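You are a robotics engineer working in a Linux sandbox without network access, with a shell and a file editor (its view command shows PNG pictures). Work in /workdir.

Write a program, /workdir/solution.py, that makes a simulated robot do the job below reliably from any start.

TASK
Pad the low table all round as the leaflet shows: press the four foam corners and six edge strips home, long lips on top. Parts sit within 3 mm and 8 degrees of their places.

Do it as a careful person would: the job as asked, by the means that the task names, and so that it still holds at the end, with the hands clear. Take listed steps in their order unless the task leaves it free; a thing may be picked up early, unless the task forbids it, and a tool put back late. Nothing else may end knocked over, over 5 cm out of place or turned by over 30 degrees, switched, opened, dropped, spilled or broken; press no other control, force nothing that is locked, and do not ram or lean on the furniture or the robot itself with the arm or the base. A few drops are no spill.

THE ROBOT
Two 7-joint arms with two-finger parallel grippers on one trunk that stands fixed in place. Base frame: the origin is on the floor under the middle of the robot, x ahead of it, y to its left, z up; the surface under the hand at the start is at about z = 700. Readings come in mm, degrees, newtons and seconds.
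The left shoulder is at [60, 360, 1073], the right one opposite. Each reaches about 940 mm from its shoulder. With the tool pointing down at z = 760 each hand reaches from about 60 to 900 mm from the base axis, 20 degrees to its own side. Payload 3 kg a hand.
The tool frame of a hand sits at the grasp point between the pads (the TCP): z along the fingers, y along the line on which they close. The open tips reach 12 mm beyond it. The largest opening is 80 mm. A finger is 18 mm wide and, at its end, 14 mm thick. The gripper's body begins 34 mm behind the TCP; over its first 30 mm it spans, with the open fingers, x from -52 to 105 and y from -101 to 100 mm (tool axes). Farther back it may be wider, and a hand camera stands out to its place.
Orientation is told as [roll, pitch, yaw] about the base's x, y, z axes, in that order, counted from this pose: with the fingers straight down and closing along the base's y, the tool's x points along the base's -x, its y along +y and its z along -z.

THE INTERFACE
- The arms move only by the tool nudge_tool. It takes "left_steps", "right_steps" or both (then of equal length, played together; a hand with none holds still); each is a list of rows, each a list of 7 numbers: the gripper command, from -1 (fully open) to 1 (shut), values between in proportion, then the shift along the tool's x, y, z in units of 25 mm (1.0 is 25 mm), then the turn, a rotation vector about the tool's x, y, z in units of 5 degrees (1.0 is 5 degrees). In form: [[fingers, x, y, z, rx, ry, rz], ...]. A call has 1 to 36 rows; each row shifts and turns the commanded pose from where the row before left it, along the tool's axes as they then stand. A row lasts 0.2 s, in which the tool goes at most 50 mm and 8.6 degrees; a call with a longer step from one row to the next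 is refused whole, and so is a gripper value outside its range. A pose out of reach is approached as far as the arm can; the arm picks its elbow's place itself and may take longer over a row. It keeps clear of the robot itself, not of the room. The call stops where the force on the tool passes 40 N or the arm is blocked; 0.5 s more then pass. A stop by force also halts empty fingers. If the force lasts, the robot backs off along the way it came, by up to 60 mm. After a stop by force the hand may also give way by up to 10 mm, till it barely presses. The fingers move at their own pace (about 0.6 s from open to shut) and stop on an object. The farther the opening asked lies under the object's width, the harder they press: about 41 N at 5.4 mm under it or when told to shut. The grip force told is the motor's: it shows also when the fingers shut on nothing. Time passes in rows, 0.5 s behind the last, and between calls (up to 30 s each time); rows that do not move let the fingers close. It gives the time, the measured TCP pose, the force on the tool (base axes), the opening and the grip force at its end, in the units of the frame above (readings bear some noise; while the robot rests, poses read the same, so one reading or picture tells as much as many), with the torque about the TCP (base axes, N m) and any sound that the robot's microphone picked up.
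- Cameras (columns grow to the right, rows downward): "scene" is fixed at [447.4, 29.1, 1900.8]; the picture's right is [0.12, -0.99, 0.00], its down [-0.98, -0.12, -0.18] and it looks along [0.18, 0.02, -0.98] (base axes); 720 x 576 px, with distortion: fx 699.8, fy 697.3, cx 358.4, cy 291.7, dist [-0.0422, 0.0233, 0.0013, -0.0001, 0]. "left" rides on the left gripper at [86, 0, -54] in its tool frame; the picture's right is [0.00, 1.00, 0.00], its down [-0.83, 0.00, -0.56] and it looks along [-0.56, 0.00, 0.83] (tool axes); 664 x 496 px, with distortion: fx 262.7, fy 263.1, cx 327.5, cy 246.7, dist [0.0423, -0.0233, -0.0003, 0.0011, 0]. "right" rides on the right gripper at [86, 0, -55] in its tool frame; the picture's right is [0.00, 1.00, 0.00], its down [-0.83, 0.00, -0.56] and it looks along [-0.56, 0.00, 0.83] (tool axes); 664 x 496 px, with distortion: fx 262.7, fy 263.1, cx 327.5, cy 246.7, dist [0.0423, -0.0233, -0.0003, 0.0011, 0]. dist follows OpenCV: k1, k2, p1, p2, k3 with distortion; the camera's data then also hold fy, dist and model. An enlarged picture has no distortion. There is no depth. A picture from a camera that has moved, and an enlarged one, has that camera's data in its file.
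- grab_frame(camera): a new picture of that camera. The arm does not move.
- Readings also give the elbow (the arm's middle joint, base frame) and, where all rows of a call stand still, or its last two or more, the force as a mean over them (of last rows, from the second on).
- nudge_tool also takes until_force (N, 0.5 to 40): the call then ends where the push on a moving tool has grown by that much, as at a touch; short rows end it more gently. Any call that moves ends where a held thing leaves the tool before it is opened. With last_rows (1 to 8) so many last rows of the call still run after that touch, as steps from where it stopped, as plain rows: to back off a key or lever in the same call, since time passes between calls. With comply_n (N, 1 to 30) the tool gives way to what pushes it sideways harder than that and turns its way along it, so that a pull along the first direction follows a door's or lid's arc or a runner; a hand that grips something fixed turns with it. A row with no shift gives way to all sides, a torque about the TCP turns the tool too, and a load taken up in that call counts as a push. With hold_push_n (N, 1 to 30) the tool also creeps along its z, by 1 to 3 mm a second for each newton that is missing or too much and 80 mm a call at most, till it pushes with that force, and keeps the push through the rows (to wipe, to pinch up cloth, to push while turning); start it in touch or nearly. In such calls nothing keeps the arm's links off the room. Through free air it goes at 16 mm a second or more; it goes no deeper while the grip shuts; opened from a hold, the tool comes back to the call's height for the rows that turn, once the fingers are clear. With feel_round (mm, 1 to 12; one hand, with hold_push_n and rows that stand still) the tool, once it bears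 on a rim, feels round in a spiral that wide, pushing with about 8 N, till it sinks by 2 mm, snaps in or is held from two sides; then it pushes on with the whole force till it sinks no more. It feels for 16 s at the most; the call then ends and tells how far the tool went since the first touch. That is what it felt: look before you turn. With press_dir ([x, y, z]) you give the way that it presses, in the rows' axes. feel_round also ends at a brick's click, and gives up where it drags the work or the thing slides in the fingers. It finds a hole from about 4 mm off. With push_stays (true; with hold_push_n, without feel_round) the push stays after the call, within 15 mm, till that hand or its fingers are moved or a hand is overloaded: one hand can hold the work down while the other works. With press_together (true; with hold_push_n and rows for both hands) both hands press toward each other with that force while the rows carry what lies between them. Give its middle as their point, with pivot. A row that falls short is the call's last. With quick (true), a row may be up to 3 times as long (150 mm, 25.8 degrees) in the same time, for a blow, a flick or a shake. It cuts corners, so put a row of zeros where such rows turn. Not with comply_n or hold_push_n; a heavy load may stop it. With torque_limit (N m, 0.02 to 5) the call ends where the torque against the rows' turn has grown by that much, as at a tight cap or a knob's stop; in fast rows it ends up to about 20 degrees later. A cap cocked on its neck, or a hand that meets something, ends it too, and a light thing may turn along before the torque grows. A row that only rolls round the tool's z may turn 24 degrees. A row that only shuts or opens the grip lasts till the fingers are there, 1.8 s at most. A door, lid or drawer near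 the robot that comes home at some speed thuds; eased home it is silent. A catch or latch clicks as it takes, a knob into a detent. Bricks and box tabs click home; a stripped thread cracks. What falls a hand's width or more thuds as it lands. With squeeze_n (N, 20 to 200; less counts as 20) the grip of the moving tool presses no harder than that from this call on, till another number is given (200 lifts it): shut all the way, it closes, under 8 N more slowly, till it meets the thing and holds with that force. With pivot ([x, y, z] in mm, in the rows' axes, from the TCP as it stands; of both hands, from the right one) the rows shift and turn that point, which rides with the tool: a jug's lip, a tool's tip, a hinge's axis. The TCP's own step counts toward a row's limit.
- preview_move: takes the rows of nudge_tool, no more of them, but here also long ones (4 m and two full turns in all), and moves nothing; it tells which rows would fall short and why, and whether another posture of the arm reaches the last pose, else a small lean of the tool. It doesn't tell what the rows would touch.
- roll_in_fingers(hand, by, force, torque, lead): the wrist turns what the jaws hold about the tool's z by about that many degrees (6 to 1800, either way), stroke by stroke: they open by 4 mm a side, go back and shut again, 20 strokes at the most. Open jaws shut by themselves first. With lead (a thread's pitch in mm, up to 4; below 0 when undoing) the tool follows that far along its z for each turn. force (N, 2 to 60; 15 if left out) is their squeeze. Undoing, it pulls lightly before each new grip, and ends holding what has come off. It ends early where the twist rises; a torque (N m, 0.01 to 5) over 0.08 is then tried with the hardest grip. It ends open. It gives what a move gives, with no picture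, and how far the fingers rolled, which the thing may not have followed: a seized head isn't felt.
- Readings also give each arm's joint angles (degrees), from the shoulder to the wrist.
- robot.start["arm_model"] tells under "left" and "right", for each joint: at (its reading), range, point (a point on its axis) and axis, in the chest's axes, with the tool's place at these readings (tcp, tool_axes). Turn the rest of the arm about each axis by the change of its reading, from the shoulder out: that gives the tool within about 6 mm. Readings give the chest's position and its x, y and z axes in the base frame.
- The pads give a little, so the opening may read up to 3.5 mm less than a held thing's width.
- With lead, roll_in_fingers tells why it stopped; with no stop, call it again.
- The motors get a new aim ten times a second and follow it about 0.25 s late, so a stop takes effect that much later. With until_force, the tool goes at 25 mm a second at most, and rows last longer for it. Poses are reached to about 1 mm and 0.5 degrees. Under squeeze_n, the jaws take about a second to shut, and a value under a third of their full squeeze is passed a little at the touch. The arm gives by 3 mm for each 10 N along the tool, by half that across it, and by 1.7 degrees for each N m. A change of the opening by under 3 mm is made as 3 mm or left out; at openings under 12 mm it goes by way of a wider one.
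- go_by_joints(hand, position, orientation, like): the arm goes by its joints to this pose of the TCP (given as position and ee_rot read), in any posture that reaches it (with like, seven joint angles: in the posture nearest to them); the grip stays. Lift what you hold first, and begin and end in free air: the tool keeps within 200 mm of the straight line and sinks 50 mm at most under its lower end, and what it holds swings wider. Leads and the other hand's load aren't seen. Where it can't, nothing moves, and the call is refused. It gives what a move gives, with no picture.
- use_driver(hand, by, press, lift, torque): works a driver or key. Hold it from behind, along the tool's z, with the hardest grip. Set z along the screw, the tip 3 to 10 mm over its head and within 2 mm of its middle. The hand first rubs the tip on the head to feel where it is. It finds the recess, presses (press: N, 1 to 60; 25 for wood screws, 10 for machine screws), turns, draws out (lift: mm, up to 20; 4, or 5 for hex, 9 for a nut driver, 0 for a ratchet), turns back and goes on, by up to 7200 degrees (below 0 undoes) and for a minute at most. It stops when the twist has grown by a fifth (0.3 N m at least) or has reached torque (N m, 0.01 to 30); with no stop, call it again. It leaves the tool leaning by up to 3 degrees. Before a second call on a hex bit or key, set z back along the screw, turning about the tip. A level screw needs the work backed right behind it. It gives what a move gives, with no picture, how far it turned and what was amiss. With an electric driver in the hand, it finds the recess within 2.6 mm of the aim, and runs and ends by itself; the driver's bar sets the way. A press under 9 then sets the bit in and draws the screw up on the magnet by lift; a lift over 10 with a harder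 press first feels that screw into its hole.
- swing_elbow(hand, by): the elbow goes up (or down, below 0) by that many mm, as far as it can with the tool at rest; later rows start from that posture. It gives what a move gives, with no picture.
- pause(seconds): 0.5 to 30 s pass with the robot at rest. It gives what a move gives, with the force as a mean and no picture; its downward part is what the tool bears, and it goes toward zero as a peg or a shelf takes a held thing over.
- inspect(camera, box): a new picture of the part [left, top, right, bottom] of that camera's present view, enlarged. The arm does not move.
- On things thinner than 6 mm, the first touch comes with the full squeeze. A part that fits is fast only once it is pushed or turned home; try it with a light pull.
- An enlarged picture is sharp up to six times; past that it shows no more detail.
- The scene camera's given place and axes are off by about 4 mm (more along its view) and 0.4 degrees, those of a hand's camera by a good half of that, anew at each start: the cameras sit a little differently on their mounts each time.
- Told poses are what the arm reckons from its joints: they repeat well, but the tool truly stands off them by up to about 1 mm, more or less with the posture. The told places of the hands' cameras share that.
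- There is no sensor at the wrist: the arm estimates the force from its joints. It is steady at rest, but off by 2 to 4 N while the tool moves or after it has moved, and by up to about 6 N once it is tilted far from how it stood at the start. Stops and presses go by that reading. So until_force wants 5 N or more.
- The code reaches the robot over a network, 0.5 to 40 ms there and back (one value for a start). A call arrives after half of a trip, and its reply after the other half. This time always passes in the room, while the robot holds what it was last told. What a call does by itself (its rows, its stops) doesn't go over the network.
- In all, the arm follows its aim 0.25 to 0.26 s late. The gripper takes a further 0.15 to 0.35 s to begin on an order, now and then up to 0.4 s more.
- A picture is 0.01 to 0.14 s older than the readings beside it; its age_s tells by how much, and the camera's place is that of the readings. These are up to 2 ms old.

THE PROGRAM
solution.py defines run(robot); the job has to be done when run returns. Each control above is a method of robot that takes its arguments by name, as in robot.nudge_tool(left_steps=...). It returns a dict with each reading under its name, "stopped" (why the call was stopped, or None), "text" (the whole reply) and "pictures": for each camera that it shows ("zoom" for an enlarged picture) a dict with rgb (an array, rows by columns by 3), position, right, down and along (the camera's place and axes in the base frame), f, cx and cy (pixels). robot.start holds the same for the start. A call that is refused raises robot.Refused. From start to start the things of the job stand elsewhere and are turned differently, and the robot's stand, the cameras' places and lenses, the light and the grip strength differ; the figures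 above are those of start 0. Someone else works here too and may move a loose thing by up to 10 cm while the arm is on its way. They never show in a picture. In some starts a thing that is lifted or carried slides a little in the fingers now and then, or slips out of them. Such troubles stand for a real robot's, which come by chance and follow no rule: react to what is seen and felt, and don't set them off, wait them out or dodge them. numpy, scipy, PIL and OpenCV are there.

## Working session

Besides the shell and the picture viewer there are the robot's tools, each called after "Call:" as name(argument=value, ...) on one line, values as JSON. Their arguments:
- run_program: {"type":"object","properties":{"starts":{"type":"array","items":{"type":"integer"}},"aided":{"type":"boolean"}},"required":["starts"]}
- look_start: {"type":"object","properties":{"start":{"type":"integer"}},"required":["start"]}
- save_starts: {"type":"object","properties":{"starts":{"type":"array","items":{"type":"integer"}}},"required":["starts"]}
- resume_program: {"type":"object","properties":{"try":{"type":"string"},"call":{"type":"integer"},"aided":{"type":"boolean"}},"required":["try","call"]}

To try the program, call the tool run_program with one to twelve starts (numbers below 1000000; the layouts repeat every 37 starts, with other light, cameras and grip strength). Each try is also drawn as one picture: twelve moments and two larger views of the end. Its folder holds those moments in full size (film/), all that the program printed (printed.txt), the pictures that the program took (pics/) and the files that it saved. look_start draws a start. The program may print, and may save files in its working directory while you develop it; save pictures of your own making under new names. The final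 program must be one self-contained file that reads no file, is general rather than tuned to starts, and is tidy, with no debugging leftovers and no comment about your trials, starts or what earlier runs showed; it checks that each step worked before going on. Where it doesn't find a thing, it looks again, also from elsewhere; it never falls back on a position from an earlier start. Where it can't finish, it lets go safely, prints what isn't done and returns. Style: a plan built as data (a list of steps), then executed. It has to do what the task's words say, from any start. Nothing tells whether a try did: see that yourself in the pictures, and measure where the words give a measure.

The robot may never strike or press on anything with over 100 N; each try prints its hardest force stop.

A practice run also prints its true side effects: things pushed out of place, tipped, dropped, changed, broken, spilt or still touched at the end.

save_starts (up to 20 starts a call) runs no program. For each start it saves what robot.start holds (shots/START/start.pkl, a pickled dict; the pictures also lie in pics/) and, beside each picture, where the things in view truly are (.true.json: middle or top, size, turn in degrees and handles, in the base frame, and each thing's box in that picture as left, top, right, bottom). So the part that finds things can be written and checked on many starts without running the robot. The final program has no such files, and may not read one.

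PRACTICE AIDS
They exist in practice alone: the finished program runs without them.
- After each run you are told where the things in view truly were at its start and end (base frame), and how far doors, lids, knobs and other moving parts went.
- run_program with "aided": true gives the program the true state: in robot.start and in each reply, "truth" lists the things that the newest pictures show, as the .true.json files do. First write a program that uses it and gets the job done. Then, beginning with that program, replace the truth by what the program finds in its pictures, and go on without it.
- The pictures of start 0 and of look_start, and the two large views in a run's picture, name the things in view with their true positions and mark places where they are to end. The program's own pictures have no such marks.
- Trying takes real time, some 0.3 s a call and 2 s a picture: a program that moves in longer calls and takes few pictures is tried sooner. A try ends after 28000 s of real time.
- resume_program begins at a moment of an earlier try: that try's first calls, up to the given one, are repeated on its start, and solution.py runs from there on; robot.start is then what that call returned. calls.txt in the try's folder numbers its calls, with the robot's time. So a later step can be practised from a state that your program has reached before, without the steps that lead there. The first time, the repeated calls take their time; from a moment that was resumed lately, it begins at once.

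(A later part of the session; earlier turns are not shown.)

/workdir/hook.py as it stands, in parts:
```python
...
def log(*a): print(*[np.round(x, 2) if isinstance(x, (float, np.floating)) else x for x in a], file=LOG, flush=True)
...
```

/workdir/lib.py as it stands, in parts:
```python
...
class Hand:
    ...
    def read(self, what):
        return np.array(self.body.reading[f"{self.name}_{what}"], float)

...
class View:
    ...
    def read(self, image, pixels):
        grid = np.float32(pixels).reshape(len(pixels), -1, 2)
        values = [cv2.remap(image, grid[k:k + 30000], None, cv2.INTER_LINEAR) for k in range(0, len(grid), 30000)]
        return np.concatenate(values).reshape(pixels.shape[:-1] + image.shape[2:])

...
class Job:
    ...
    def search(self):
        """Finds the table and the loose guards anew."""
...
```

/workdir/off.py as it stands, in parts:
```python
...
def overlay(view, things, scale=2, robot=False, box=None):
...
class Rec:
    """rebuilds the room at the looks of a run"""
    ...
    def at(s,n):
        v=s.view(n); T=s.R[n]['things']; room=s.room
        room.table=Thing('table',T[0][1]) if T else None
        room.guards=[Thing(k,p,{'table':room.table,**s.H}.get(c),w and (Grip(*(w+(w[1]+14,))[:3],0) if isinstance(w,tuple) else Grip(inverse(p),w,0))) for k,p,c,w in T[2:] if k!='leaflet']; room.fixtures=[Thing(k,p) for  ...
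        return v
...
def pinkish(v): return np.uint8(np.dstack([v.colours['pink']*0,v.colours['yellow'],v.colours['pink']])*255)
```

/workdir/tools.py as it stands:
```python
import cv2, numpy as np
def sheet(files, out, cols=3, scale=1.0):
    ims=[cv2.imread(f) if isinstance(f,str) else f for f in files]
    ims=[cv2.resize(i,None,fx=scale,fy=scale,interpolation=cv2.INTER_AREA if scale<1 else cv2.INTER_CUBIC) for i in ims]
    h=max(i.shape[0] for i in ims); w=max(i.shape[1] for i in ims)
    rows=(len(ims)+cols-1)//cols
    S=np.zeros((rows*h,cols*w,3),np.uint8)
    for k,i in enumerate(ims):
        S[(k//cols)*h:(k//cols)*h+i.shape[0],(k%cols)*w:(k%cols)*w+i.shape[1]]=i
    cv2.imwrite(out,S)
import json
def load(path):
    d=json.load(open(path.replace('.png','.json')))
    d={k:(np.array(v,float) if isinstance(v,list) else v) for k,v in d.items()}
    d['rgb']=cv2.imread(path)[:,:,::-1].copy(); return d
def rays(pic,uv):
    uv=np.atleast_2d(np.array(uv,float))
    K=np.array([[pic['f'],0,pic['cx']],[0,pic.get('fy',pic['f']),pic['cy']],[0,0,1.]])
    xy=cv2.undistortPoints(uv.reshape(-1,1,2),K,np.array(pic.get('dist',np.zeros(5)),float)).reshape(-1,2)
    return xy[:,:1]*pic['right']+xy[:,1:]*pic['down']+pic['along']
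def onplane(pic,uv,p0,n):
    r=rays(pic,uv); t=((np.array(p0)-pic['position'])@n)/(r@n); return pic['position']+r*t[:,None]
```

```bash
cd /workdir; awk '/^#435/,/^#655/' runs/048_start31/log.txt | sed 's/  */ /g' | cut -c1-260 | grep -v "park\|choose"; cat off.py | head -70
```

```text
#435 t=535 pad the strip of one short side
 #442 examine True err [ 0.9 -0. 0.4] dyaw -0.0 tilt 0.6/90 1.0 0.81 0.85 0.83 0.78 0.84 0.77 0.69 0.79 0.79
 #445 fit strip None ok 0.88 183 moved [ 0.5 -1. 0.4 0.2 -0.3 0. ] err [ 1.4 -1. 0.8] dyaw -0.0 tilt 0.7/90 
 #451 close_on short [ 0. 0. -0.1] [-1.6 -0.3 2.5]
 #457 fit strip left ok 0.89 102 moved [-0.4 0.9 -1.5 1.4 3. 0.1] err [ 0.6 -0.1 -1.1] dyaw 0.6 tilt 5.5/88 open 25.2 9.5N gap 4.4
 #457 fit table None ok 0.90 399 moved [ 0. 1.6 1.1 -0.4 -0.7 -0.2] err [-1. 0.4 0.6] dyaw 0.2 tilt 3.1/3 
 #457 take_places block 2 err [-1. 0.4 0.6] dyaw 0.2 tilt 3.1/3
 #465 fit strip left ok 0.87 95 moved [-0.1 0.4 0.4 0.2 0. -0.2] err [ 0.1 0.8 -0.4] dyaw -0.0 tilt 3.5/91 open 25.2 9.2N gap 4.0
 #465 fit table None ok 0.90 133 moved [ 1.1 -1.3 0.5 0.1 -0.1 0.4] err [ 0.3 -0.7 1.1] dyaw 0.6 tilt 3.2/3 
 #468 fit strip left ok 0.89 94 moved [ 0.3 0.3 -0.1 0.1 0.2 -0. ] err [ 0.1 0.4 -0.6] dyaw 0.4 tilt 3.4/91 open 25.2 9.3N gap 4.2
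 #468 fit table None ok 0.87 209 moved [ 0.3 -0.8 0. 0.2 0.1 0.2] err [ 0.5 -1.3 1.1] dyaw 0.8 tilt 3.0/3 
 #474 fit strip left ok 0.95 93 moved [-0.7 -1.3 0.9 -1.1 -5.9 0.1] err [-0.5 0.5 1.1] dyaw 0.1 tilt 3.1/94 open 34.0 22.9N gap 1.5
 #474 fit table None ok 0.84 252 moved [-0.1 -0.2 0.2 0. 0.1 0. ] err [ 0.3 -1.5 1.3] dyaw 0.9 tilt 3.0/3 
 #480 fit strip left ok 0.98 120 moved [ 0.3 -0.5 -0.1 -4.3 -3. -2.4] err [-0.1 -0.3 1.1] dyaw 0.0 tilt 4.0/90 open 34.0 22.9N gap 0.1
 #480 fit table None ok 0.73 268 moved [ 0.1 -0.2 0.4 -0.1 0.1 0. ] err [ 2.3 -0.7 1.6] dyaw 0.9 tilt 2.9/3 
 #483 rest_on_top dz 2.0 [-2.5 1.2 5. ]
 #484 stopped in row 7 (left hand): the force on the tool changed by as much as was asked; the commanded pose now li [] [3.1, 1.3, 0.7] [-3.6, -0.1, 0.6]
 #498 stopped in row 2 (left hand): the held thing left the tool; the commanded pose is now the measured one ['heard: pop, thud'] [0.4, -1.6, 0.9] [-1.7, -0.1, 0.8] [712.8 210.4 876.7]
 #511 push_home False past 18.08 F -4.15 [2.6 3.2 3.6] hold [-0.9 0.5 0.9] curve -16:-7 -15:-4 -15:-2 -14:-1 -13:1 -12:0 -11:0 -10:0 -8:1 -8:3 -7:5 -7:7 -6:9 -5:10/-0.3 5:-10 7:-10 9:-9 10:-6 12:-9 15:-6 16:-6 18:-6
 #511 push_on aside 0.0
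 TROUBLE in pad the strip is not in the fingers
#518 t=643 recover
#522 t=647 search
 #526 fit table None ok 0.87 444 moved [-5.7 2.7 0.4 0.3 -0.5 0.4] err [ 0.4 -0. 1.8] dyaw 0.3 tilt 3.4/3 
 #526 fit strip None ok 1.00 65 moved [-0.1 0.1 -0. -0. -0. 0.1] err [-0.2 0.4 1.9] dyaw 0.1 tilt 0.8/90 
 #526 fit strip None ok 1.00 33 moved [ 0.1 0.1 -0.2 -0. -0. -0. ] err [ 0.5 -0.6 -0.1] dyaw -0.1 tilt 1.1/90 
 #526 fit strip None ok 0.98 44 moved [ 0.2 0.1 -0.5 -0.1 -0. -0.1] err [ 0.5 -1.1 0.8] dyaw -0.1 tilt 2.1/90 
 #526 fit strip table FAIL 0.03 2 moved [0. 0. 0. 0. 0. 0.] err [-24.1 3.6 126.9] dyaw -0.7 tilt 3.4/176 
 #530 fit table None ok 0.81 675 moved [-0. -0.1 -0.8 -0.5 0.3 -0.1] err [ 0.1 -0.6 1. ] dyaw 0.3 tilt 3.1/3 
 #530 fit strip None ok 0.99 134 moved [-0.7 -0. 0.5 -0.3 -0. -0.5] err [-0.9 0.4 2.5] dyaw -0.4 tilt 0.9/90 
 #530 fit strip None ok 1.00 102 moved [-0.2 0.6 0.1 -0. -0.1 0. ] err [ 0.4 -0. -0.1] dyaw -0.1 tilt 1.2/90 
 #530 fit strip None ok 1.00 101 moved [ 0.2 0.7 -0.6 -0.1 -0. 0. ] err [ 0.6 -0.4 0.2] dyaw -0.0 tilt 2.1/90 
 #530 fit strip table FAIL 0.03 3 moved [0. 0. 0. 0. 0. 0.] err [-23.4 4.8 125.2] dyaw -0.7 tilt 3.1/176 
#530 t=662 pad the strip of one short side
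 #535 examine True err [ 0.5 -0.3 0.8] dyaw 0.0 tilt 0.3/90 1.0 0.89 0.81 0.77 0.81 0.81 0.8 0.82 0.88 0.84
 #538 fit strip None ok 0.95 219 moved [ 0.5 -1.5 -0.4 0.3 0.4 -0. ] err [ 1. -1.8 0.4] dyaw 0.0 tilt 0.1/90 
 #548 close_on short [-0.1 -0. 0.2] [0.1 0.5 0.5]
 #554 fit strip left ok 0.98 128 moved [-0. 2. -1.6 1. 0.7 0.4] err [ 0.3 1.4 -1.6] dyaw 0.8 tilt 3.9/87 open 25.9 8.9N gap 3.8
 #554 fit table None ok 0.71 335 moved [-0.3 -0.1 -1.6 -0.4 0.4 -0.8] err [-0.7 -1.2 -0.6] dyaw -0.5 tilt 2.8/3 
 #554 take_places block 2 err [-0.7 -1.2 -0.6] dyaw -0.5 tilt 2.8/3
 #562 fit strip left ok 0.99 104 moved [-0.5 -0.8 0.4 -0.3 -3.7 -0.1] err [ 0.1 -0.1 -0.4] dyaw 0.1 tilt 0.7/87 open 25.9 7.9N gap 2.2
 #562 fit table None FAIL 0.46 60 moved [0. 0. 0. 0. 0. 0.] err [-0.7 -1.2 -0.6] dyaw -0.5 tilt 2.8/3 
 TROUBLE in push_on the table has moved
 #566 fit strip left ok 0.98 100 moved [ 0.2 0.1 -0.2 0.1 0.8 0.1] err [ 0.3 0.1 -0.8] dyaw 0.1 tilt 0.5/87 open 25.9 8.5N gap 2.6
 #566 fit table None ok 0.60 269 moved [-0.5 0.5 0.4 0.1 -0.1 0.1] err [-1. -0.6 -0.3] dyaw -0.4 tilt 2.9/3 
 #566 off_seat [-41. 0.7 24.1] err [-1. -0.6 -0.3] dyaw -0.4 tilt 2.9/3
 #566 off_seat [-41. 0.7 24.1] err [-1. -0.6 -0.3] dyaw -0.4 tilt 2.9/3
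#566 t=723 draw_back the strip of one short side
 #569 fit strip left ok 0.97 99 moved [ 0.1 0.3 -0. -0. 0.1 -0. ] err [ 0.4 -0.2 -0.6] dyaw 0.1 tilt 0.5/87 open 25.9 8.6N gap 2.7
 #569 fit table None FAIL 0.48 204 moved [0. 0. 0. 0. 0. 0.] err [-1. -0.6 -0.3] dyaw -0.4 tilt 2.9/3 
 #569 fit table None ok 0.58 262 moved [ 7.6 -3.6 0.3 -0.6 -2.9 5.1] err [-0.9 -0.5 -0. ] dyaw -0.4 tilt 2.9/3 
 #569 off_seat [-39.5 0.8 24.1] err [-0.9 -0.5 -0. ] dyaw -0.4 tilt 2.9/3
 #577 fit strip left ok 0.98 107 moved [-0.6 -0.3 0.5 -0.2 -2.5 -0. ] err [-0.4 -0.2 -1. ] dyaw 0.6 tilt 0.7/85 open 25.9 8.5N gap 1.4
 #577 fit table None FAIL 0.37 48 moved [0. 0. 0. 0. 0. 0.] err [-0.9 -0.5 -0. ] dyaw -0.4 tilt 2.9/3 
 TROUBLE in push_on the table has moved
 #581 fit strip left ok 0.97 98 moved [ 0.3 0.1 -0.3 0.4 2. 0. ] err [ 0.1 0.3 -0.9] dyaw 0.7 tilt 2.6/85 open 25.9 8.8N gap 2.3
 #581 fit table None ok 0.53 216 moved [ 1.4 3.1 0.1 -0.3 -0.1 0.8] err [0.6 2.1 0.1] dyaw 0.5 tilt 3.1/3 
 #581 off_seat [-39.5 6.3 24.3] err [0.6 2.1 0.1] dyaw 0.5 tilt 3.1/3
 #581 off_seat [-39.5 6.3 24.3] err [0.6 2.1 0.1] dyaw 0.5 tilt 3.1/3
#581 t=734 draw_back the strip of one short side
 #584 fit strip left ok 0.98 99 moved [-0.2 -0.1 -0.3 -0.1 0.6 0. ] err [ 0. 0.3 -0.7] dyaw 0.7 tilt 3.2/85 open 25.9 8.3N gap 2.8
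 #584 fit table None ok 0.50 198 moved [-0.3 0.1 0.1 0. 0.1 -0. ] err [0.2 2.2 0.2] dyaw 0.4 tilt 3.0/3 
 #584 off_seat [-39.9 6.1 24.7] err [0.2 2.2 0.2] dyaw 0.4 tilt 3.0/3
 #589 fit strip left ok 0.96 102 moved [ 0.5 -0.1 0.2 -0. 0.1 -0.1] err [ 0.1 0.5 -0.8] dyaw 0.1 tilt 3.3/85 open 25.9 8.0N gap 2.7
 #589 fit table None ok 0.73 87 moved [ 1.6 1.2 0.8 0.1 -0.2 -0.3] err [2.1 3.7 1. ] dyaw 0.2 tilt 3.2/3 
 #595 fit strip left ok 0.98 103 moved [-0.3 0.1 0.1 -0.1 -0.6 -0. ] err [ 0.2 -0.1 -1. ] dyaw 0.1 tilt 2.3/85 open 25.9 8.3N gap 2.4
 #595 fit table None ok 0.63 130 moved [-0.9 2.1 0.8 -0.2 -0.1 -0.6] err [1.3 5.5 1.8] dyaw -0.4 tilt 3.4/3 
 #601 fit strip left ok 0.97 113 moved [-0.5 -0.7 1.1 -1. 1.4 -0.2] err [ 0. -0.4 0.5] dyaw 0.4 tilt 4.6/85 open 35.5 22.9N gap 2.0
 #601 fit table None ok 0.71 187 moved [-0.1 0.5 0.4 -0.2 0.1 -0.2] err [1. 5.8 2.2] dyaw -0.6 tilt 3.3/3 
 #604 fit strip left ok 0.98 101 moved [-0.1 0.2 0.1 -0. 0.1 0. ] err [-0.6 0.2 0.5] dyaw 0.3 tilt 3.2/87 open 35.5 23.0N gap 1.9
 #604 fit table None ok 0.74 235 moved [-0.2 -0.4 0.2 -0.1 0.1 0.1] err [0.7 5.3 2.4] dyaw -0.5 tilt 3.3/3 
 #611 rest_on_top dz -1.95 [-1.1 -1.3 5.9]
 #641 push_home False past 3.8 F -4.29 [2.9 3. 3.7] hold [-10.8 -6.2 2. ] curve -12:3 -11:4 -9:3 -7:4 -6:4 -4:3 -4:4 -2:3 -1:5 -1:6 1:6 2:8 3:11/0.7 3:12/0.7 3:15/0.6 4:16/0.6 4:18/0.6 5:20/0.5 6:21/0.6 6:23/0.5 7:24/0.4 7:26/0.5 8:28/0.5 8:30/0.5 9:31/0.5 8:1
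 #641 push_on aside -4.7
 #645 fit strip left ok 0.96 80 moved [ 0.2 0.9 0.3 -1.3 -0.8 0.1] err [-0.8 0.6 0.7] dyaw 0.1 tilt 2.5/89 open 35.5 23.2N gap 1.0
 #645 fit table None ok 0.65 268 moved [-6.3 -5.9 -2.2 0.8 0. 0.1] err [-1.3 -0.3 0. ] dyaw -0.4 tilt 3.0/3 
 #645 off_seat [ -1.6 -10.2 2. ] err [-1.3 -0.3 0. ] dyaw -0.4 tilt 3.0/3
 #645 off_seat [ -1.6 -10.2 2. ] err [-1.3 -0.3 0. ] dyaw -0.4 tilt 3.0/3
#645 t=790 draw_back the strip of one short side
 #648 fit strip left ok 0.96 96 moved [ 0.1 -0.6 -0.4 -0.1 0.2 -0. ] err [-0.4 -0.7 1. ] dyaw 0.5 tilt 2.5/89 open 35.5 23.1N gap 1.5
 #648 fit table None ok 0.68 292 moved [ 0.2 0.2 0.5 0.3 -0.1 0.2] err [-1. 0.1 0.5] dyaw -0.2 tilt 3.0/3 
 #648 off_seat [-37.8 -9. -0.3] err [-1. 0.1 0.5] dyaw -0.2 tilt 3.0/3
 TROUBLE in pad the strip does not go onto the edge
#648 t=793 recover
#648 t=793 set_down 
 #650 fit strip left ok 0.98 129 moved [-0.2 -0.1 0. 0. -1.5 -0.1] err [-0.9 -0.3 1.1] dyaw -0.2 tilt 1.5/89 open 35.5 22.8N gap 1.0
 #652 stopped in row 9 (left hand): the force on the tool changed by as much as was asked; the commanded pose now li [] [0.0, 0.1, 2.6] [0.8, 2.1, 0.2]
#655 t=805 search
"""offline helpers"""
import json
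import glob, pickle
from lib import *
from tools import sheet, load
exec(open('dev.py').read())
class FakeRobot:
    def __init__(s, start): s.start = start
def views_of(run, start=36):
    S = pickle.load(open(f'{run}/shots.pkl', 'rb'))
    files = [f for f in sorted(glob.glob(f'{run}/pics/*.png')) if 'zoom' not in f][3:]
    b = Body(FakeRobot(pickle.load(open(f'shots/{start}/start.pkl', 'rb'))))
    cams = {n: Camera() for n in ('left', 'right', 'scene')}
    for s, f in zip(S, files):
        b.reading = s['reading']; owner = {h.name: h for h in b.hands}.get(s['cam'])
        s['view'] = View(load(f), cams[s['cam']], b.hands, owner); s['hand'] = owner
    return S, b, cams
def overlay(view, things, scale=2, robot=False, box=None):
    im = cv2.resize(np.clip(view.rgb[:, :, ::-1] * 1.3, 0, 255).astype('u1'), None, fx=scale, fy=scale, interpolation=cv2.INTER_CUBIC)
    if robot:
        g = np.mgrid[0:view.size[1], 0:view.size[0]][::-1].reshape(2, -1).T
        m = np.isfinite(view.robot_depth(view.rays(g))).reshape(view.size[::-1]).astype('u1')
        cv2.drawContours(im, [c * scale for c in cv2.findContours(m, cv2.RETR_LIST, cv2.CHAIN_APPROX_NONE)[0]], -1, (255, 255, 0), 1)
    for t in things:
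        if not t.colour: continue
        pts, across = view.outline(t, things)
        if not len(pts): continue
        px = view.pixels(apply(view.frame_of(t), pts)); off, found = view.find_edges(px, across, t.colour, 3)
        for p, o, f in zip(px, off, found):
            cv2.circle(im, tuple(((p + .5) * scale * 16 - 8).astype(int)), 20, (0, 255, 0) if f and abs(o) < 1.2 else (0, 160, 255) if f else (0, 0, 255), -1, cv2.LINE_AA, 4)
    if box: im = im[box[1] * scale:box[3] * scale, box[0] * scale:box[2] * scale]
    return im
def show6(p): 
    t = untwist(p); return np.r_[t[:3], np.degrees(t[3:])]
def layout(s):
    T={}
    for f in glob.glob(f'shots/{s}/pics/*.true.json'):
        for t in json.load(open(f))['things']: T[(t['name'],tuple(t['centre']))]=t
    T=list(T.values()); tt=near(T,'table',[600,0])
    st=np.array([t['centre'] for t in T if 'strip' in t['name']]); x0=st[:,0].min(); yl=st[:,1].max()
    G=[Thing('strip',shift(x0+72*k,y,732)) for k in range(3) for y in (yl,yl-670)]
    G+=[Thing('corner',shift(x0-94,yl+dy,732)@turn('z',135)) for dy in (-60,34,-621,-719)]
    return Thing('table',true_table(tt)),G,Body(FakeRobot(pickle.load(open(f'shots/{s}/start.pkl','rb'))))
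class Rec:
    """rebuilds the room at the looks of a run"""
    def __init__(s, run):
        s.run=run; s.R={r['n']:r for r in pickle.load(open(f'{run}/rec.pkl','rb'))}
        s.b=Body(FakeRobot(next(iter(s.R.values()))['reading'])); s.room=Room(s.b); s.H={h.name:h for h in s.b.hands}
        s.F=dict(zip(s.R,sorted([f for f in glob.glob(f'{run}/pics/*.png') if 'zoom' not in f and not f.split('/')[-1].startswith('000')],key=lambda f:int(f.split('/')[-1].split('_')[0]))[-len(s.R):]))
    def view(s,n):
        r=s.R[n]; s.b.reading=r['reading']; h=s.H[r['hand']]
        for k,(p,c) in r['cams'].items(): s.room.cameras[s.H[k]].pose,s.room.cameras[s.H[k]].cast=p,c
        v=View(load(s.F[n]),s.room.cameras[h],s.b.hands,h); v.n=n; return v
    def at(s,n):
        v=s.view(n); T=s.R[n]['things']; room=s.room
        room.table=Thing('table',T[0][1]) if T else None
        room.guards=[Thing(k,p,{'table':room.table,**s.H}.get(c),w and (Grip(*(w+(w[1]+14,))[:3],0) if isinstance(w,tuple) else Grip(inverse(p),w,0))) for k,p,c,w in T[2:] if k!='leaflet']; room.fixtures=[Thing(k,p) for k,p,c,w in T[2:] if k=='leaflet']
        return v
    def guard(s,p): return min(s.room.guards,key=lambda g:np.linalg.norm(g.place[:len(p),3]-p))
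    def held(s): return [g for g in s.room.guards if isinstance(g.carrier,Hand)][0]
def pinkish(v): return np.uint8(np.dstack([v.colours['pink']*0,v.colours['yellow'],v.colours['pink']])*255)
```

```bash
cd /workdir; grep -h "pop" runs/04*/log.txt | sed 's/  */ /g' | cut -c1-220 | head -20; grep -l pop runs/*/log.txt | tr '\n' ' '; cat > t63.py <<'E'
from off import *
R=Rec('runs/048_start31'); ims=[]
for n in (465,562,577):
    v=R.at(n); ims.append(np.hstack([overlay(v,R.room.things,1),pinkish(v)]))
cv2.imwrite('pics/a.png',np.vstack(ims))
E
python3 t63.py
```

```text
 #731 ['heard: pop'] [-3.1, 17.5, -0.8] [-3.3, -12.7, 1.5]
 #498 stopped in row 2 (left hand): the held thing left the tool; the commanded pose is now the measured one ['heard: pop, thud'] [0.4, -1.6, 0.9] [-1.7, -0.1, 0.8] [712.8 210.4 876.7]
runs/035_start16/log.txt runs/036_start16/log.txt runs/039_start19/log.txt runs/048_start26/log.txt runs/048_start31/log.txt 
```

View /workdir/pics/a.png

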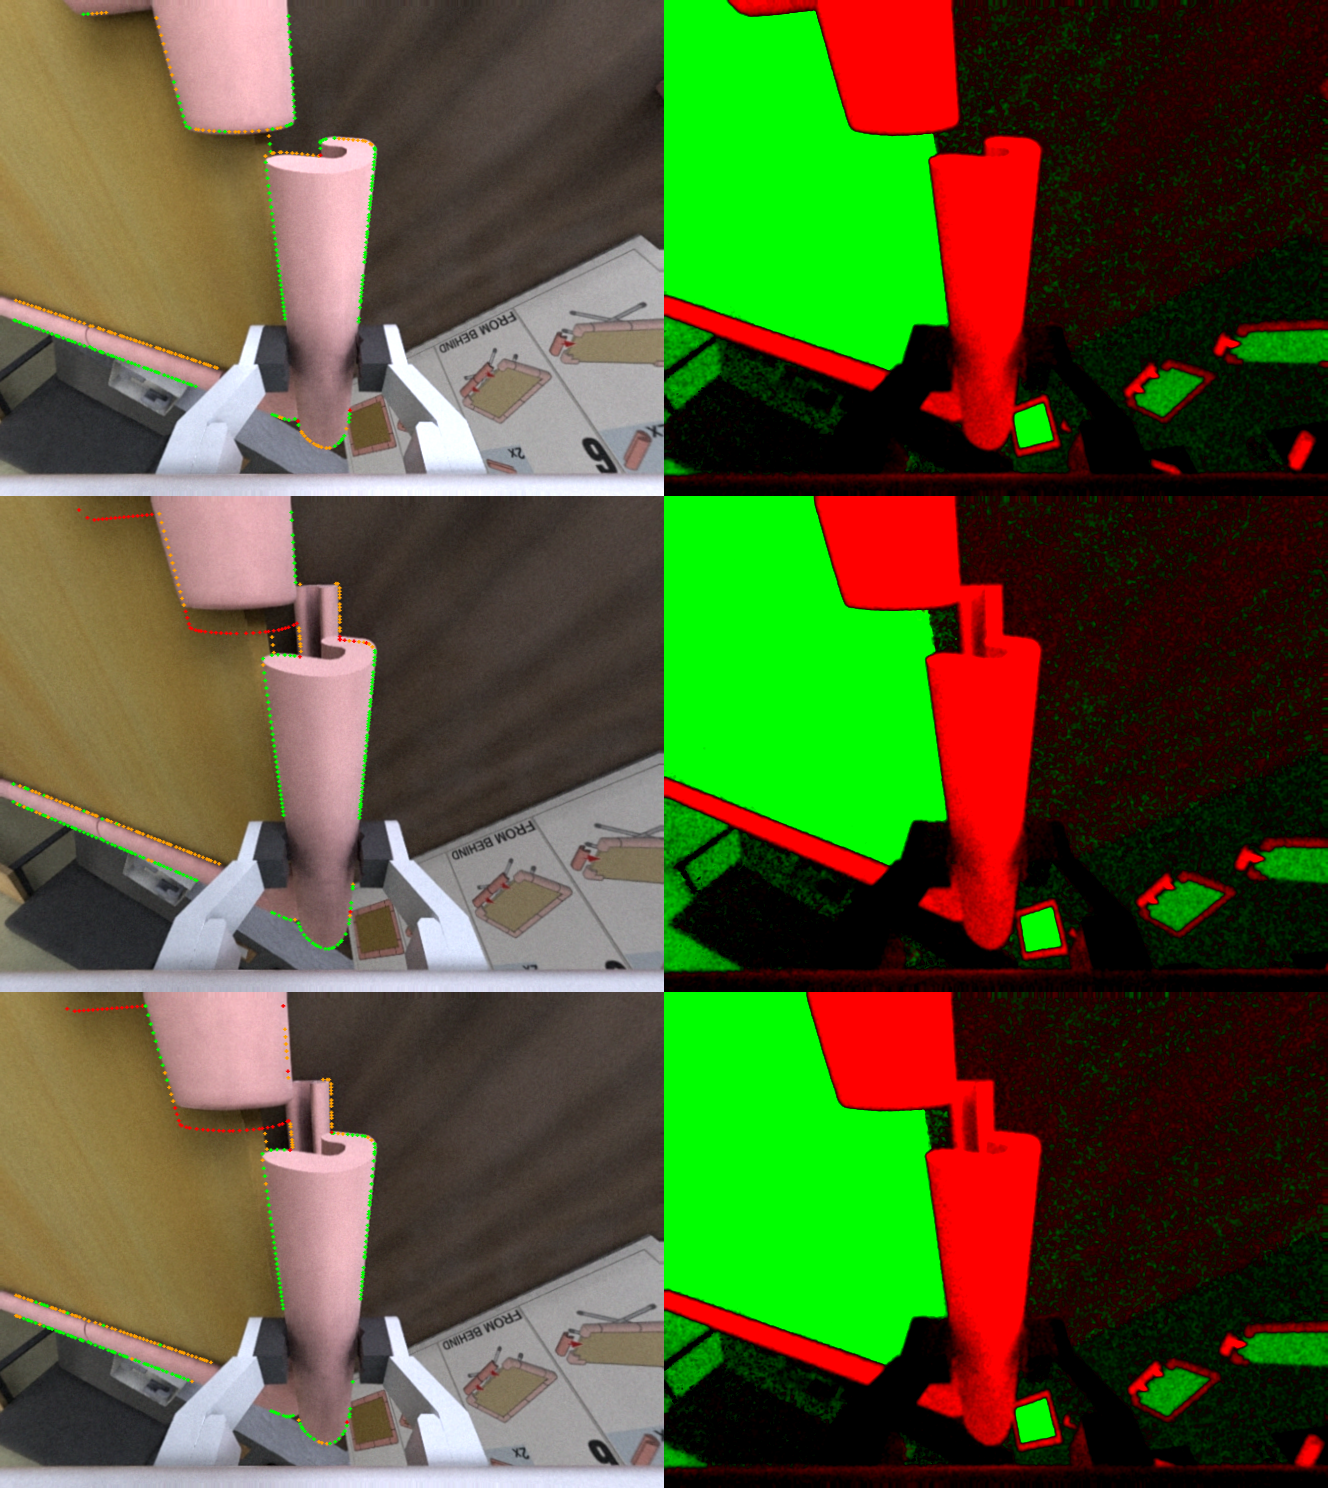

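```bash
cd /workdir; awk '/^#6[0-9][0-9] t=.* pad/{f=1} f' runs/048_start26/log.txt | sed 's/  */ /g' | cut -c1-330 | grep -v "park\|choose" | awk '/#70[0-9]/{g=1} g' | head -60; for r in 035_start16 036_start16 039_start19; do echo == $r; grep -B6 -A3 pop runs/$r/log.txt | sed 's/  */ /g' | cut -c1-330 | head -14; done
```

```text
 #701 fit strip left ok 0.94 75 moved [-0.5 0.5 0. 0.4 4.1 -0. ] err [-1.6 0.4 -0.6] dyaw 0.3 tilt 5.5/87 open 25.4 10.1N gap 3.4
 #701 fit table None ok 0.64 39 moved [ 0.7 2.3 -0.3 -0.2 -0.1 -0.3] err [0.5 3.3 2.8] dyaw -0.0 tilt 2.9/3 
 #705 fit strip left ok 0.94 76 moved [ 0.4 -0.2 0.5 -0.1 0.4 -0.1] err [-0.8 0.2 -1.1] dyaw -0.1 tilt 2.7/91 open 25.4 9.7N gap 3.1
 #705 fit table None ok 0.69 80 moved [ 1.1 -0.6 -1. -0.4 -0.1 -0. ] err [1.7 2.3 1.8] dyaw -0.0 tilt 2.9/3 
 #708 fit strip left ok 0.97 88 moved [-0. -1. 1.7 -1.4 -1.8 -0.3] err [-1.8 -1.3 1.3] dyaw -0.4 tilt 2.4/92 open 35.6 22.8N gap 1.1
 #708 fit table None ok 0.64 90 moved [ 0.4 -0.3 -0.2 -0.2 -0.1 0. ] err [2.2 1.7 1.7] dyaw 0.0 tilt 3.0/3 
 #714 fit strip left ok 0.95 91 moved [ 0.1 0.8 -0.5 3.8 -2.6 1.9] err [-2.2 -0.4 1. ] dyaw -0.1 tilt 7.3/93 open 35.6 18.6N gap -0.1
 #714 fit table None ok 0.62 104 moved [-0.7 -0.3 -0.1 -0.2 -0.1 -0. ] err [1.9 3.2 1.6] dyaw -0.0 tilt 3.1/3 
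 #716 rest_on_top dz 2.89 [-1.7 2.8 3.4]
 #717 stopped in row 7 (left hand): the force on the tool changed by as much as was asked; the commanded pose now li [] [-1.6, 1.0, -0.8] [0.2, -0.3, 1.0]
 #731 ['heard: pop'] [-3.1, 17.5, -0.8] [-3.3, -12.7, 1.5]
 #732 ['heard: snap'] [-6.1, 17.3, 0.9] [-3.4, -14.3, 1.5]
 #736 push_home True past -7.26 F -4.55 [-1.1 4.4 2.1] hold [ -2.9 -11.3 3. ] curve -16:-1 -16:0 -15:2 -15:4 -14:5 -14:7 -13:9/0.4 -11:9/0.5 -10:9/0.6 -9:10/0.4 -8:11/0.4 -7:13/0.4 -6:15/0.3 -5:15/0.4 -4:16/0.3 -3:16/0.3 -6:13/0.2 -6:8 -6:5 -7:2
 #736 push_on aside 0.0
 #742 fit table None ok 0.63 406 moved [-0.5 -6.3 0.4 0.6 0.5 -0.3] err [0.3 0.6 2.1] dyaw 0.7 tilt 2.5/3 
#742 t=915 pad the other strip of the second long side
#742 t=915 move_table 
#742 t=915 carry_table 
 #746 fit table None ok 0.58 527 moved [-2.9 1. 0.5 -0.2 -0.6 -0.9] err [-1.8 1.4 2.6] dyaw -0.1 tilt 3.1/3 
 #749 both [-5.9 15. -1.7] [ -3.9 -14.2 -0.4] err [-2.4 4.5 2.6] dyaw -0.1 tilt 3.1/3
 #750 both [-1.5 15.1 -8. ] [ -0.1 -13.5 -9.6] err [ -6.2 4.4 -49.2] dyaw -0.1 tilt 3.1/4
 #751 both [ 0.3 18.2 -5.7] [ -5.6 -15.4 -6.4] err [ -5.1 2.5 -49.8] dyaw 0.7 tilt 2.5/3
 #752 both [0. 6.3 2.8] [-2.9 -4.3 1. ] err [-3.9 3.8 2.2] dyaw 0.7 tilt 2.5/3
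 #760 fit table None ok 0.59 632 moved [ 1.7 -3.6 -0.5 -0.1 -0.7 -1. ] err [-1.4 0. 1.8] dyaw -0.3 tilt 3.2/3 
 #765 examine False err [ 3.5 -1.6 -1. ] dyaw 0.3 tilt 87.1/176 0.76 0.72 0.69 0.78 0.75 0.91 0.77 0.81 0.83 0.74
 #770 examine True err [ 5.7 -0.6 -1.1] dyaw 0.3 tilt 87.5/176 0.83 0.85 0.84 0.8 0.93 0.83 0.86 0.79 0.81 0.89
 #773 fit strip None ok 0.87 198 moved [-1.4 -1.6 2.6 0. -0.8 1.8] err [ 4.2 -2.4 1.5] dyaw 0.4 tilt 88.3/176 
 #781 close_on short [-0.1 0. -0. ] [-0.7 0.1 -0.3]
#783 t=1008 set_down 
#783 t=1008 hand_over 
 #787 fit strip left ok 0.88 94 moved [-6.1 3.6 -0. 0. 5.9 -1.6] err [-2.5 1.4 0.1] dyaw -2.8 tilt 59.3/99 open 22.8 13.4N gap -44.5
 #791 fit strip left ok 0.85 110 moved [ 2.9 -2. -2.1 0.9 -0.3 0.9] err [-0.2 -0.3 -2.5] dyaw -0.7 tilt 60.3/99 open 22.8 13.3N gap -43.5
 #797 close_on short [ 0. 0. -0.] [-3.5 2.6 -4.4]
 #809 fit strip right ok 0.98 116 moved [ 0.3 1.5 -1.8 -0.9 -1.5 -0.3] err [ 0.8 0.7 -4.4] dyaw -0.8 tilt 59.6/98 open 25.4 10.2N gap 5.2
 #811 fit strip right ok 1.00 108 moved [ 0.3 -0.4 0.1 0.7 0.1 0.3] err [ 0.7 1.1 -3.4] dyaw 0.2 tilt 3.0/100 open 25.4 9.8N gap 5.2
 #813 stopped in row 12 (right hand): the force on the tool changed by as much as was asked; the commanded pose now [] [-1.3, 0.4, -0.4] [-1.9, -0.3, -0.4]
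 #828 examine True err [-0.5 -0.8 1.6] dyaw -0.0 tilt 2.2/93 1.0 0.84 0.88 0.88 0.81 0.81 0.68 0.62 0.82 0.77
 #831 fit strip None ok 0.91 199 moved [-3.2 1.8 0.1 0.1 0. -0. ] err [-3.7 1. 1.7] dyaw -0.1 tilt 2.2/93 
 #839 close_on short [ 0. 0. -0.] [-0.8 0.1 -1.2]
 #846 fit strip left ok 0.79 100 moved [-2.1 -1.9 0.3 -0.7 -6.8 -0.3] err [-1.2 -0.6 0.1] dyaw 0.2 tilt 6.9/98 open 24.8 10.6N gap -0.5
 #846 fit table None ok 0.73 454 moved [-0.9 0.7 -0.4 -0.2 -0.2 0.1] err [-2. 0.5 1.4] dyaw -0.2 tilt 3.4/3 
 #846 take_places block 2 err [-2. 0.5 1.4] dyaw -0.2 tilt 3.4/3
 #854 fit strip left ok 0.95 110 moved [ 0.1 0.2 0.2 -0.3 -1.6 0.2] err [-1.1 -0.5 1.2] dyaw -0.2 tilt 3.7/92 open 24.8 10.6N gap -1.2
 #854 fit table None ok 0.89 104 moved [-0.2 -0.1 -0.1 -0. 0. -0.1] err [-2.2 0.3 1.3] dyaw -0.3 tilt 3.3/3 
 #860 fit strip left ok 0.97 117 moved [ 0. -0.1 -0.4 0.4 -0.3 -0.1] err [-1. -0.8 0.5] dyaw -0.4 tilt 3.6/90 open 24.8 10.0N gap -0.9
 #860 fit table None ok 0.89 169 moved [ 0.4 1.2 0.1 -0.1 0.4 0.3] err [-2.3 1.5 1.4] dyaw -0.1 tilt 2.9/3 
 #864 fit strip left ok 0.96 129 moved [ 0.3 -0.3 0.4 -0.3 -3.7 0.1] err [-1.2 -1.2 1.8] dyaw -0.2 tilt 4.7/94 open 33.7 19.6N gap -2.7
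 #864 fit table None ok 0.87 203 moved [-0.2 -0.4 -0.3 -0.2 0.1 -0.1] err [-2.5 0.8 1. ] dyaw -0.1 tilt 2.9/3 
 #866 fit strip left ok 0.96 115 moved [-0.1 -0.1 -0.5 0.1 0.3 0.1] err [-1.4 -0.8 2.1] dyaw 0.0 tilt 3.1/91 open 33.7 19.4N gap -2.1
 #866 fit table None ok 0.81 228 moved [-0.1 0.1 0.1 0. 0. -0. ] err [-2.7 1. 1.1] dyaw -0.2 tilt 2.8/3 
 #868 rest_on_top dz 1.59 [-0.6 0. 3.8]
 #884 ['heard: snap'] [-0.6, 16.1, 3.3] [-2.0, -14.4, 3.9]
 #887 push_home True past 3.8 F -4.75 [-1.9 4.9 1. ] hold [-3.5 -9.2 4.5] curve -10:3 -9:2 -8:5 -7:6 -6:9 -6:10/-0.1 -6:13/-0.1 -5:14/-0.1 -4:17/-0.2 -3:18/-0.1 -3:20/-0.1 -2:22/-0.1 -1:24/-0.1 -0:25/-0.1 0:27/-0.1 6:15/-0.1 5:7 4:4 4:4
 #887 push_on aside 0.0
 #893 fit table None ok 0.66 428 moved [ 2.5 -4.4 -0.7 0.5 -0.4 -0.9] err [0. 0.2 0.4] dyaw -1.0 tilt 3.3/3 
#893 t=1175 put_table_back
#893 t=1175 carry_table 
 #897 fit table None ok 0.67 608 moved [-0. -0.7 1.6 -0.3 0.1 0.1] err [-0.1 -1. 2.1] dyaw -1.0 tilt 3.1/3 
 #900 both [-1.6 5.1 -1.3] [-3.7 -6.4 0.5] err [-0.1 -1. 2.1] dyaw -1.0 tilt 3.1/3
 #901 both [-2. 5.7 -8.2] [-2.2 -6.2 -7.6] err [ -0.9 -0.9 -48. ] dyaw -1.0 tilt 3.1/0
== 035_start16
 #130 fit corner right ok 0.96 109 moved [-0.1 -0.2 -0.3 -0. 0.1 -0.1] err [-2.6 1.3 0.3] dyaw 0.4 tilt 3.2/93 open 65.9 18.1N gap -0.7
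 #130 fit table None ok 0.78 214 moved [-0.3 -1.2 -0.4 0.4 -0.2 -0.4] err [ 0.6 -1. 2.4] dyaw -0.9 tilt 3.2/3 
 #133 rest_on_top dz -0.56 [-0.1 0.8 3.3]
 #134 stopped in row 10 (right hand): the force on the tool changed by as much as was asked; the commanded pose now [] [-0.3, 0.2, 0.8] [0.4, 1.7, 0.6]
 #153 ['heard: snap'] [15.2, 11.9, -3.3] [-18.7, -12.4, 7.6]
 #154 push_home True past 9.81 F -8.2 [-9.2 -3.7 10.1] hold [12.8 10.4 0.8] curve -10:-1 -10:4 -10:5 -8:11/0.2 -7:9 -6:11/-0.0 -5:12/0.2 -4:13/0.2 -3:12/0.2 -1:9 1:9/0.2 3:9/0.2 4:11/0.2 6:13/-0.1 6:17/0.1 6:19/0.1 7:21/0.0 8:22/0.1 9:23/0.0 10:21/-0.2 10:9
 #155 stopped in row 1 (right hand): the force on the tool passed its limit at 40 N (the readings are from after the ['heard: pop'] [-0.8, -0.2, 0.5] [1.1, 1.2, 0.4]
 #159 fit table None FAIL 0.32 62 moved [0. 0. 0. 0. 0. 0.] err [-0.8 -4.9 2.6] dyaw 0.1 tilt 3.2/3 
 TROUBLE in pad the table is not where it was
#159 t=230 recover
== 036_start16
start 224.8 [386.5 -58.5 851.2] [-9.2 -3.7 10.1] [-0.1 0.1 -0. ] 66.0 18.3 [12.8 10.4 0.8] None [([395.0, -63.0, 837.0], -39.0, 93)]
wait 227.1 [386.5 -58.5 851.2] [-9.3 -3.9 9.9] [0.1 0.1 0.1] 66.0 18.1 [13.1 10.8 0.1] None [([395.0, -64.0, 837.0], -39.0, 93)]
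look 227.1 [386.5 -58.5 851.2] [-9.3 -3.9 9.9] [0.1 0.1 0.1] 66.0 18.1 [13.1 10.8 0.1] None [([395.0, -64.0, 837.0], -39.0, 93)]
open 50 227.9 [386.5 -58.5 851.3] [-9.3 -3.9 9.5] [ 0.2 -0.1 0. ] 66.0 18.1 [13.3 10.7 -0.3] None [([395.0, -64.0, 837.0], -39.0, 93)]
open 58 228.6 [386.5 -58.5 851.3] [-9.4 -4. 10.3] [-0.1 0. -0.1] 66.0 18.7 [12.9 10.5 0.4] None [([395.0, -64.0, 837.0], -39.0, 93)]
open 62 229.9 [386.1 -58.9 851.3] [-9.2 -3.2 9.4] [0.1 0.1 0. ] 66.1 14.5 [12. 10.1 -0.3] None [([394.0, -64.0, 837.0], -39.0, 93)]
 #160 ['heard: pop'] [1.8, 3.5, 1.4] [-1.6, 2.4, 6.7]
open 66 231.1 [388.4 -57.6 851.3] [-1.6 2.4 6.7] [0. 0.1 0.1] 69.8 2.5 [1.8 3.5 1.4] None [([383.0, -65.0, 837.0], -40.0, 92)]
open 70 232.8 [387.9 -57.8 851.5] [0.2 1.5 0. ] [-0.1 0. 0. ] 70.2 0.1 [-0.3 0.3 0.5] None [([383.0, -65.0, 837.0], -40.0, 92)]
open 75 234.0 [387.9 -57.9 851.5] [0.2 1.5 0. ] [-0.2 -0. 0. ] 75.2 0.0 [-0.6 0.4 0.5] None [([383.0, -65.0, 837.0], -40.0, 92)]
== 039_start19
 #193 fit strip right ok 1.00 126 moved [-0.4 0.1 0.3 -0. 0.5 -0. ] err [-0.4 -0. 1.6] dyaw 0.6 tilt 3.9/90 open 35.6 21.7N gap 1.4
 #193 fit table None ok 0.91 229 moved [ 0.1 0.4 -0.3 0.1 -0.1 -0.1] err [1.1 0.2 0. ] dyaw -0.3 tilt 3.5/3 
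 #198 rest_on_top dz 0.02 [ 1. -1.1 3.8]
 #209 ['heard: snap'] [-0.1, 3.5, 0.6] [-1.2, -9.0, 6.2]
 #211 push_home True past 1.62 F -2.49 [ 1.8 -2.4 3. ] hold [-0.5 3.7 0.9] curve -10:3 -9:6 -7:4 -6:5 -4:6 -3:6 -1:5 0:6 0:7 1:9 2:9/0.1 2:4 2:3
 #211 push_on aside 0.0
 #212 ['heard: pop'] [-0.4, 3.2, 1.0] [2.0, -0.4, 0.6]
#213 t=278 press one strip of the first long side right
 #219 fit table None ok 0.59 248 moved [-2.3 1. -0.1 -1.1 0.2 0.2] err [-1.6 -2.1 -0.1] dyaw -0.1 tilt 3.4/3 
 #219 take_places block 2 err [-1.6 -2.1 -0.1] dyaw -0.1 tilt 3.4/3
```

```bash
cd /workdir; cat > t64.py <<'E'
import re,glob,numpy as np
rows=[]
for f in sorted(glob.glob('runs/04[018]_*/log.txt')+glob.glob('runs/039_*/log.txt')):
    L=open(f).read().splitlines(); seat=''
    for i,l in enumerate(L):
        m=re.match(r'#\d+ t=\d+ pad (.*)',l)
        if m: seat=m.group(1)
        if 'rest_on_top' in l and 'strip' in seat:
            fs=[x for x in L[max(i-6,0):i] if ' fit strip' in x]
            if not fs: continue
            mv=np.array(re.search(r'moved \[([^]]*)\]',fs[-1]).group(1).split(),float)
            ph=next((x for x in L[i:i+8] if 'push_home' in x),None)
            if not ph: continue
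            pop=any('pop' in x for x in L[i:i+8])
            dz=float(re.search(r'dz (\S+)',l).group(1))
            tq=[float(x) for x in re.findall(r'/(-?\d\.\d)',ph)]
            cur=re.findall(r'(-?\d+):(-?\d+)',ph.split('curve')[1])
            rows.append((f.split('/')[1],l.split()[0],seat.replace('the ','').replace(' of','').replace('strip ','')[:22],'True' in ph,pop,mv[3],mv[5],dz,max(tq,key=abs) if tq else 0,int(cur[0][0]),max(int(c[1]) for c in cur)))
print(len(rows), sum(r[3] for r in rows))
ok=[r for r in rows if r[3] and not r[4]]
for k,n in ((5,'rx'),(6,'rz'),(7,'dz'),(8,'tq')): print(n,np.percentile(np.abs([r[k] for r in ok]),[50,90,95,99,100]))
print('bad'); 
for r in rows:
    if not r[3] or r[4]: print(*r)
print('ok but suspicious')
for r in ok:
    if abs(r[5])>1.8 or abs(r[6])>1.2 or abs(r[8])>0.35: print(*r)
E
python3 t64.py
```

```text
190 175
rx [0.1   1.2   3.    3.756 4.1  ]
rz [0.1   0.68  1.4   1.856 2.2  ]
dz [1.38   3.372  4.008  4.7292 4.87  ]
tq [0.  0.2 0.3 0.6 0.6]
bad
039_start19 #198 one first long side True True -0.0 -0.0 0.02 0.1 -10 9
039_start24 #682 one second long side False False 3.1 1.4 7.16 0 -18 -1
039_start31 #570 other short side False False -3.8 -2.0 -1.87 -0.3 -13 13
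041_start16 #304 other first long side False False 0.4 0.0 -3.55 -0.1 -12 30
041_start2 #317 one first long side False False -0.2 -0.0 1.52 -0.3 -10 32
041_start2 #1120 other second long side False False 0.1 -0.0 -3.18 0.3 -13 30
041_start27 #394 other first long side False False 0.1 0.0 -3.74 -0.2 -12 31
048_start10 #281 other first long side False False 0.0 -0.0 -2.83 -0.3 -13 31
048_start10 #808 one second long side False False 4.0 1.9 1.54 0.4 -15 31
048_start10 #927 one second long side False False 3.8 2.3 0.87 0.5 -15 28
048_start10 #1113 one second long side False False 3.9 1.6 -1.03 0.3 -15 30
048_start12 #628 one second long side False False 3.9 2.1 1.93 0.6 -12 30
048_start26 #619 one second long side False False 4.6 0.1 0.26 0.3 -13 19
048_start26 #716 one second long side True True 3.8 1.9 2.89 0.6 -16 16
048_start3 #472 one short side False False -5.1 -3.7 0.45 0 -15 0
048_start31 #483 one short side False True -4.3 -2.4 2.0 -0.3 -16 10
048_start31 #611 one short side False False -0.0 0.0 -1.95 0.7 -12 31
ok but suspicious
039_start25 #559 other short side True False -0.9 -1.3 -3.44 0.0 -13 10
039_start26 #572 one short side True False -4.1 -2.0 0.27 0 -10 3
039_start29 #542 one short side True False -2.6 -1.2 0.13 0 -15 9
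039_start36 #491 one short side True False -3.0 -1.5 -3.74 -0.1 -12 10
041_start10 #637 other short side True False 0.1 -0.0 -4.83 -0.6 -10 29
041_start16 #237 one first long side True False -3.2 -1.4 -0.43 0.1 -13 9
041_start16 #873 other second long side True False -2.8 -1.4 -1.63 0 -12 7
041_start17 #628 one second long side True False 0.6 0.4 -2.37 0.4 -11 31
041_start25 #676 one short side True False -0.0 -0.0 -4.69 0.4 -11 25
041_start31 #213 one first long side True False -3.3 -1.4 -1.82 0 -15 9
041_start31 #574 other short side True False -2.0 -1.1 -3.5 -0.6 -14 29
041_start32 #205 one first long side True False -3.4 -1.3 -1.28 -0.3 -12 16
041_start32 #661 one second long side True False 3.3 1.8 1.84 0.6 -16 15
048_start10 #1463 one second long side True False 3.5 1.6 -2.25 -0.2 -11 13
048_start24 #635 other short side True False 3.9 1.6 -2.57 0.4 -14 21
048_start24 #719 one second long side True False 3.0 1.8 -0.5 0 -16 6
048_start27 #870 other second long side True False 3.7 2.2 0.71 0.5 -12 16
```

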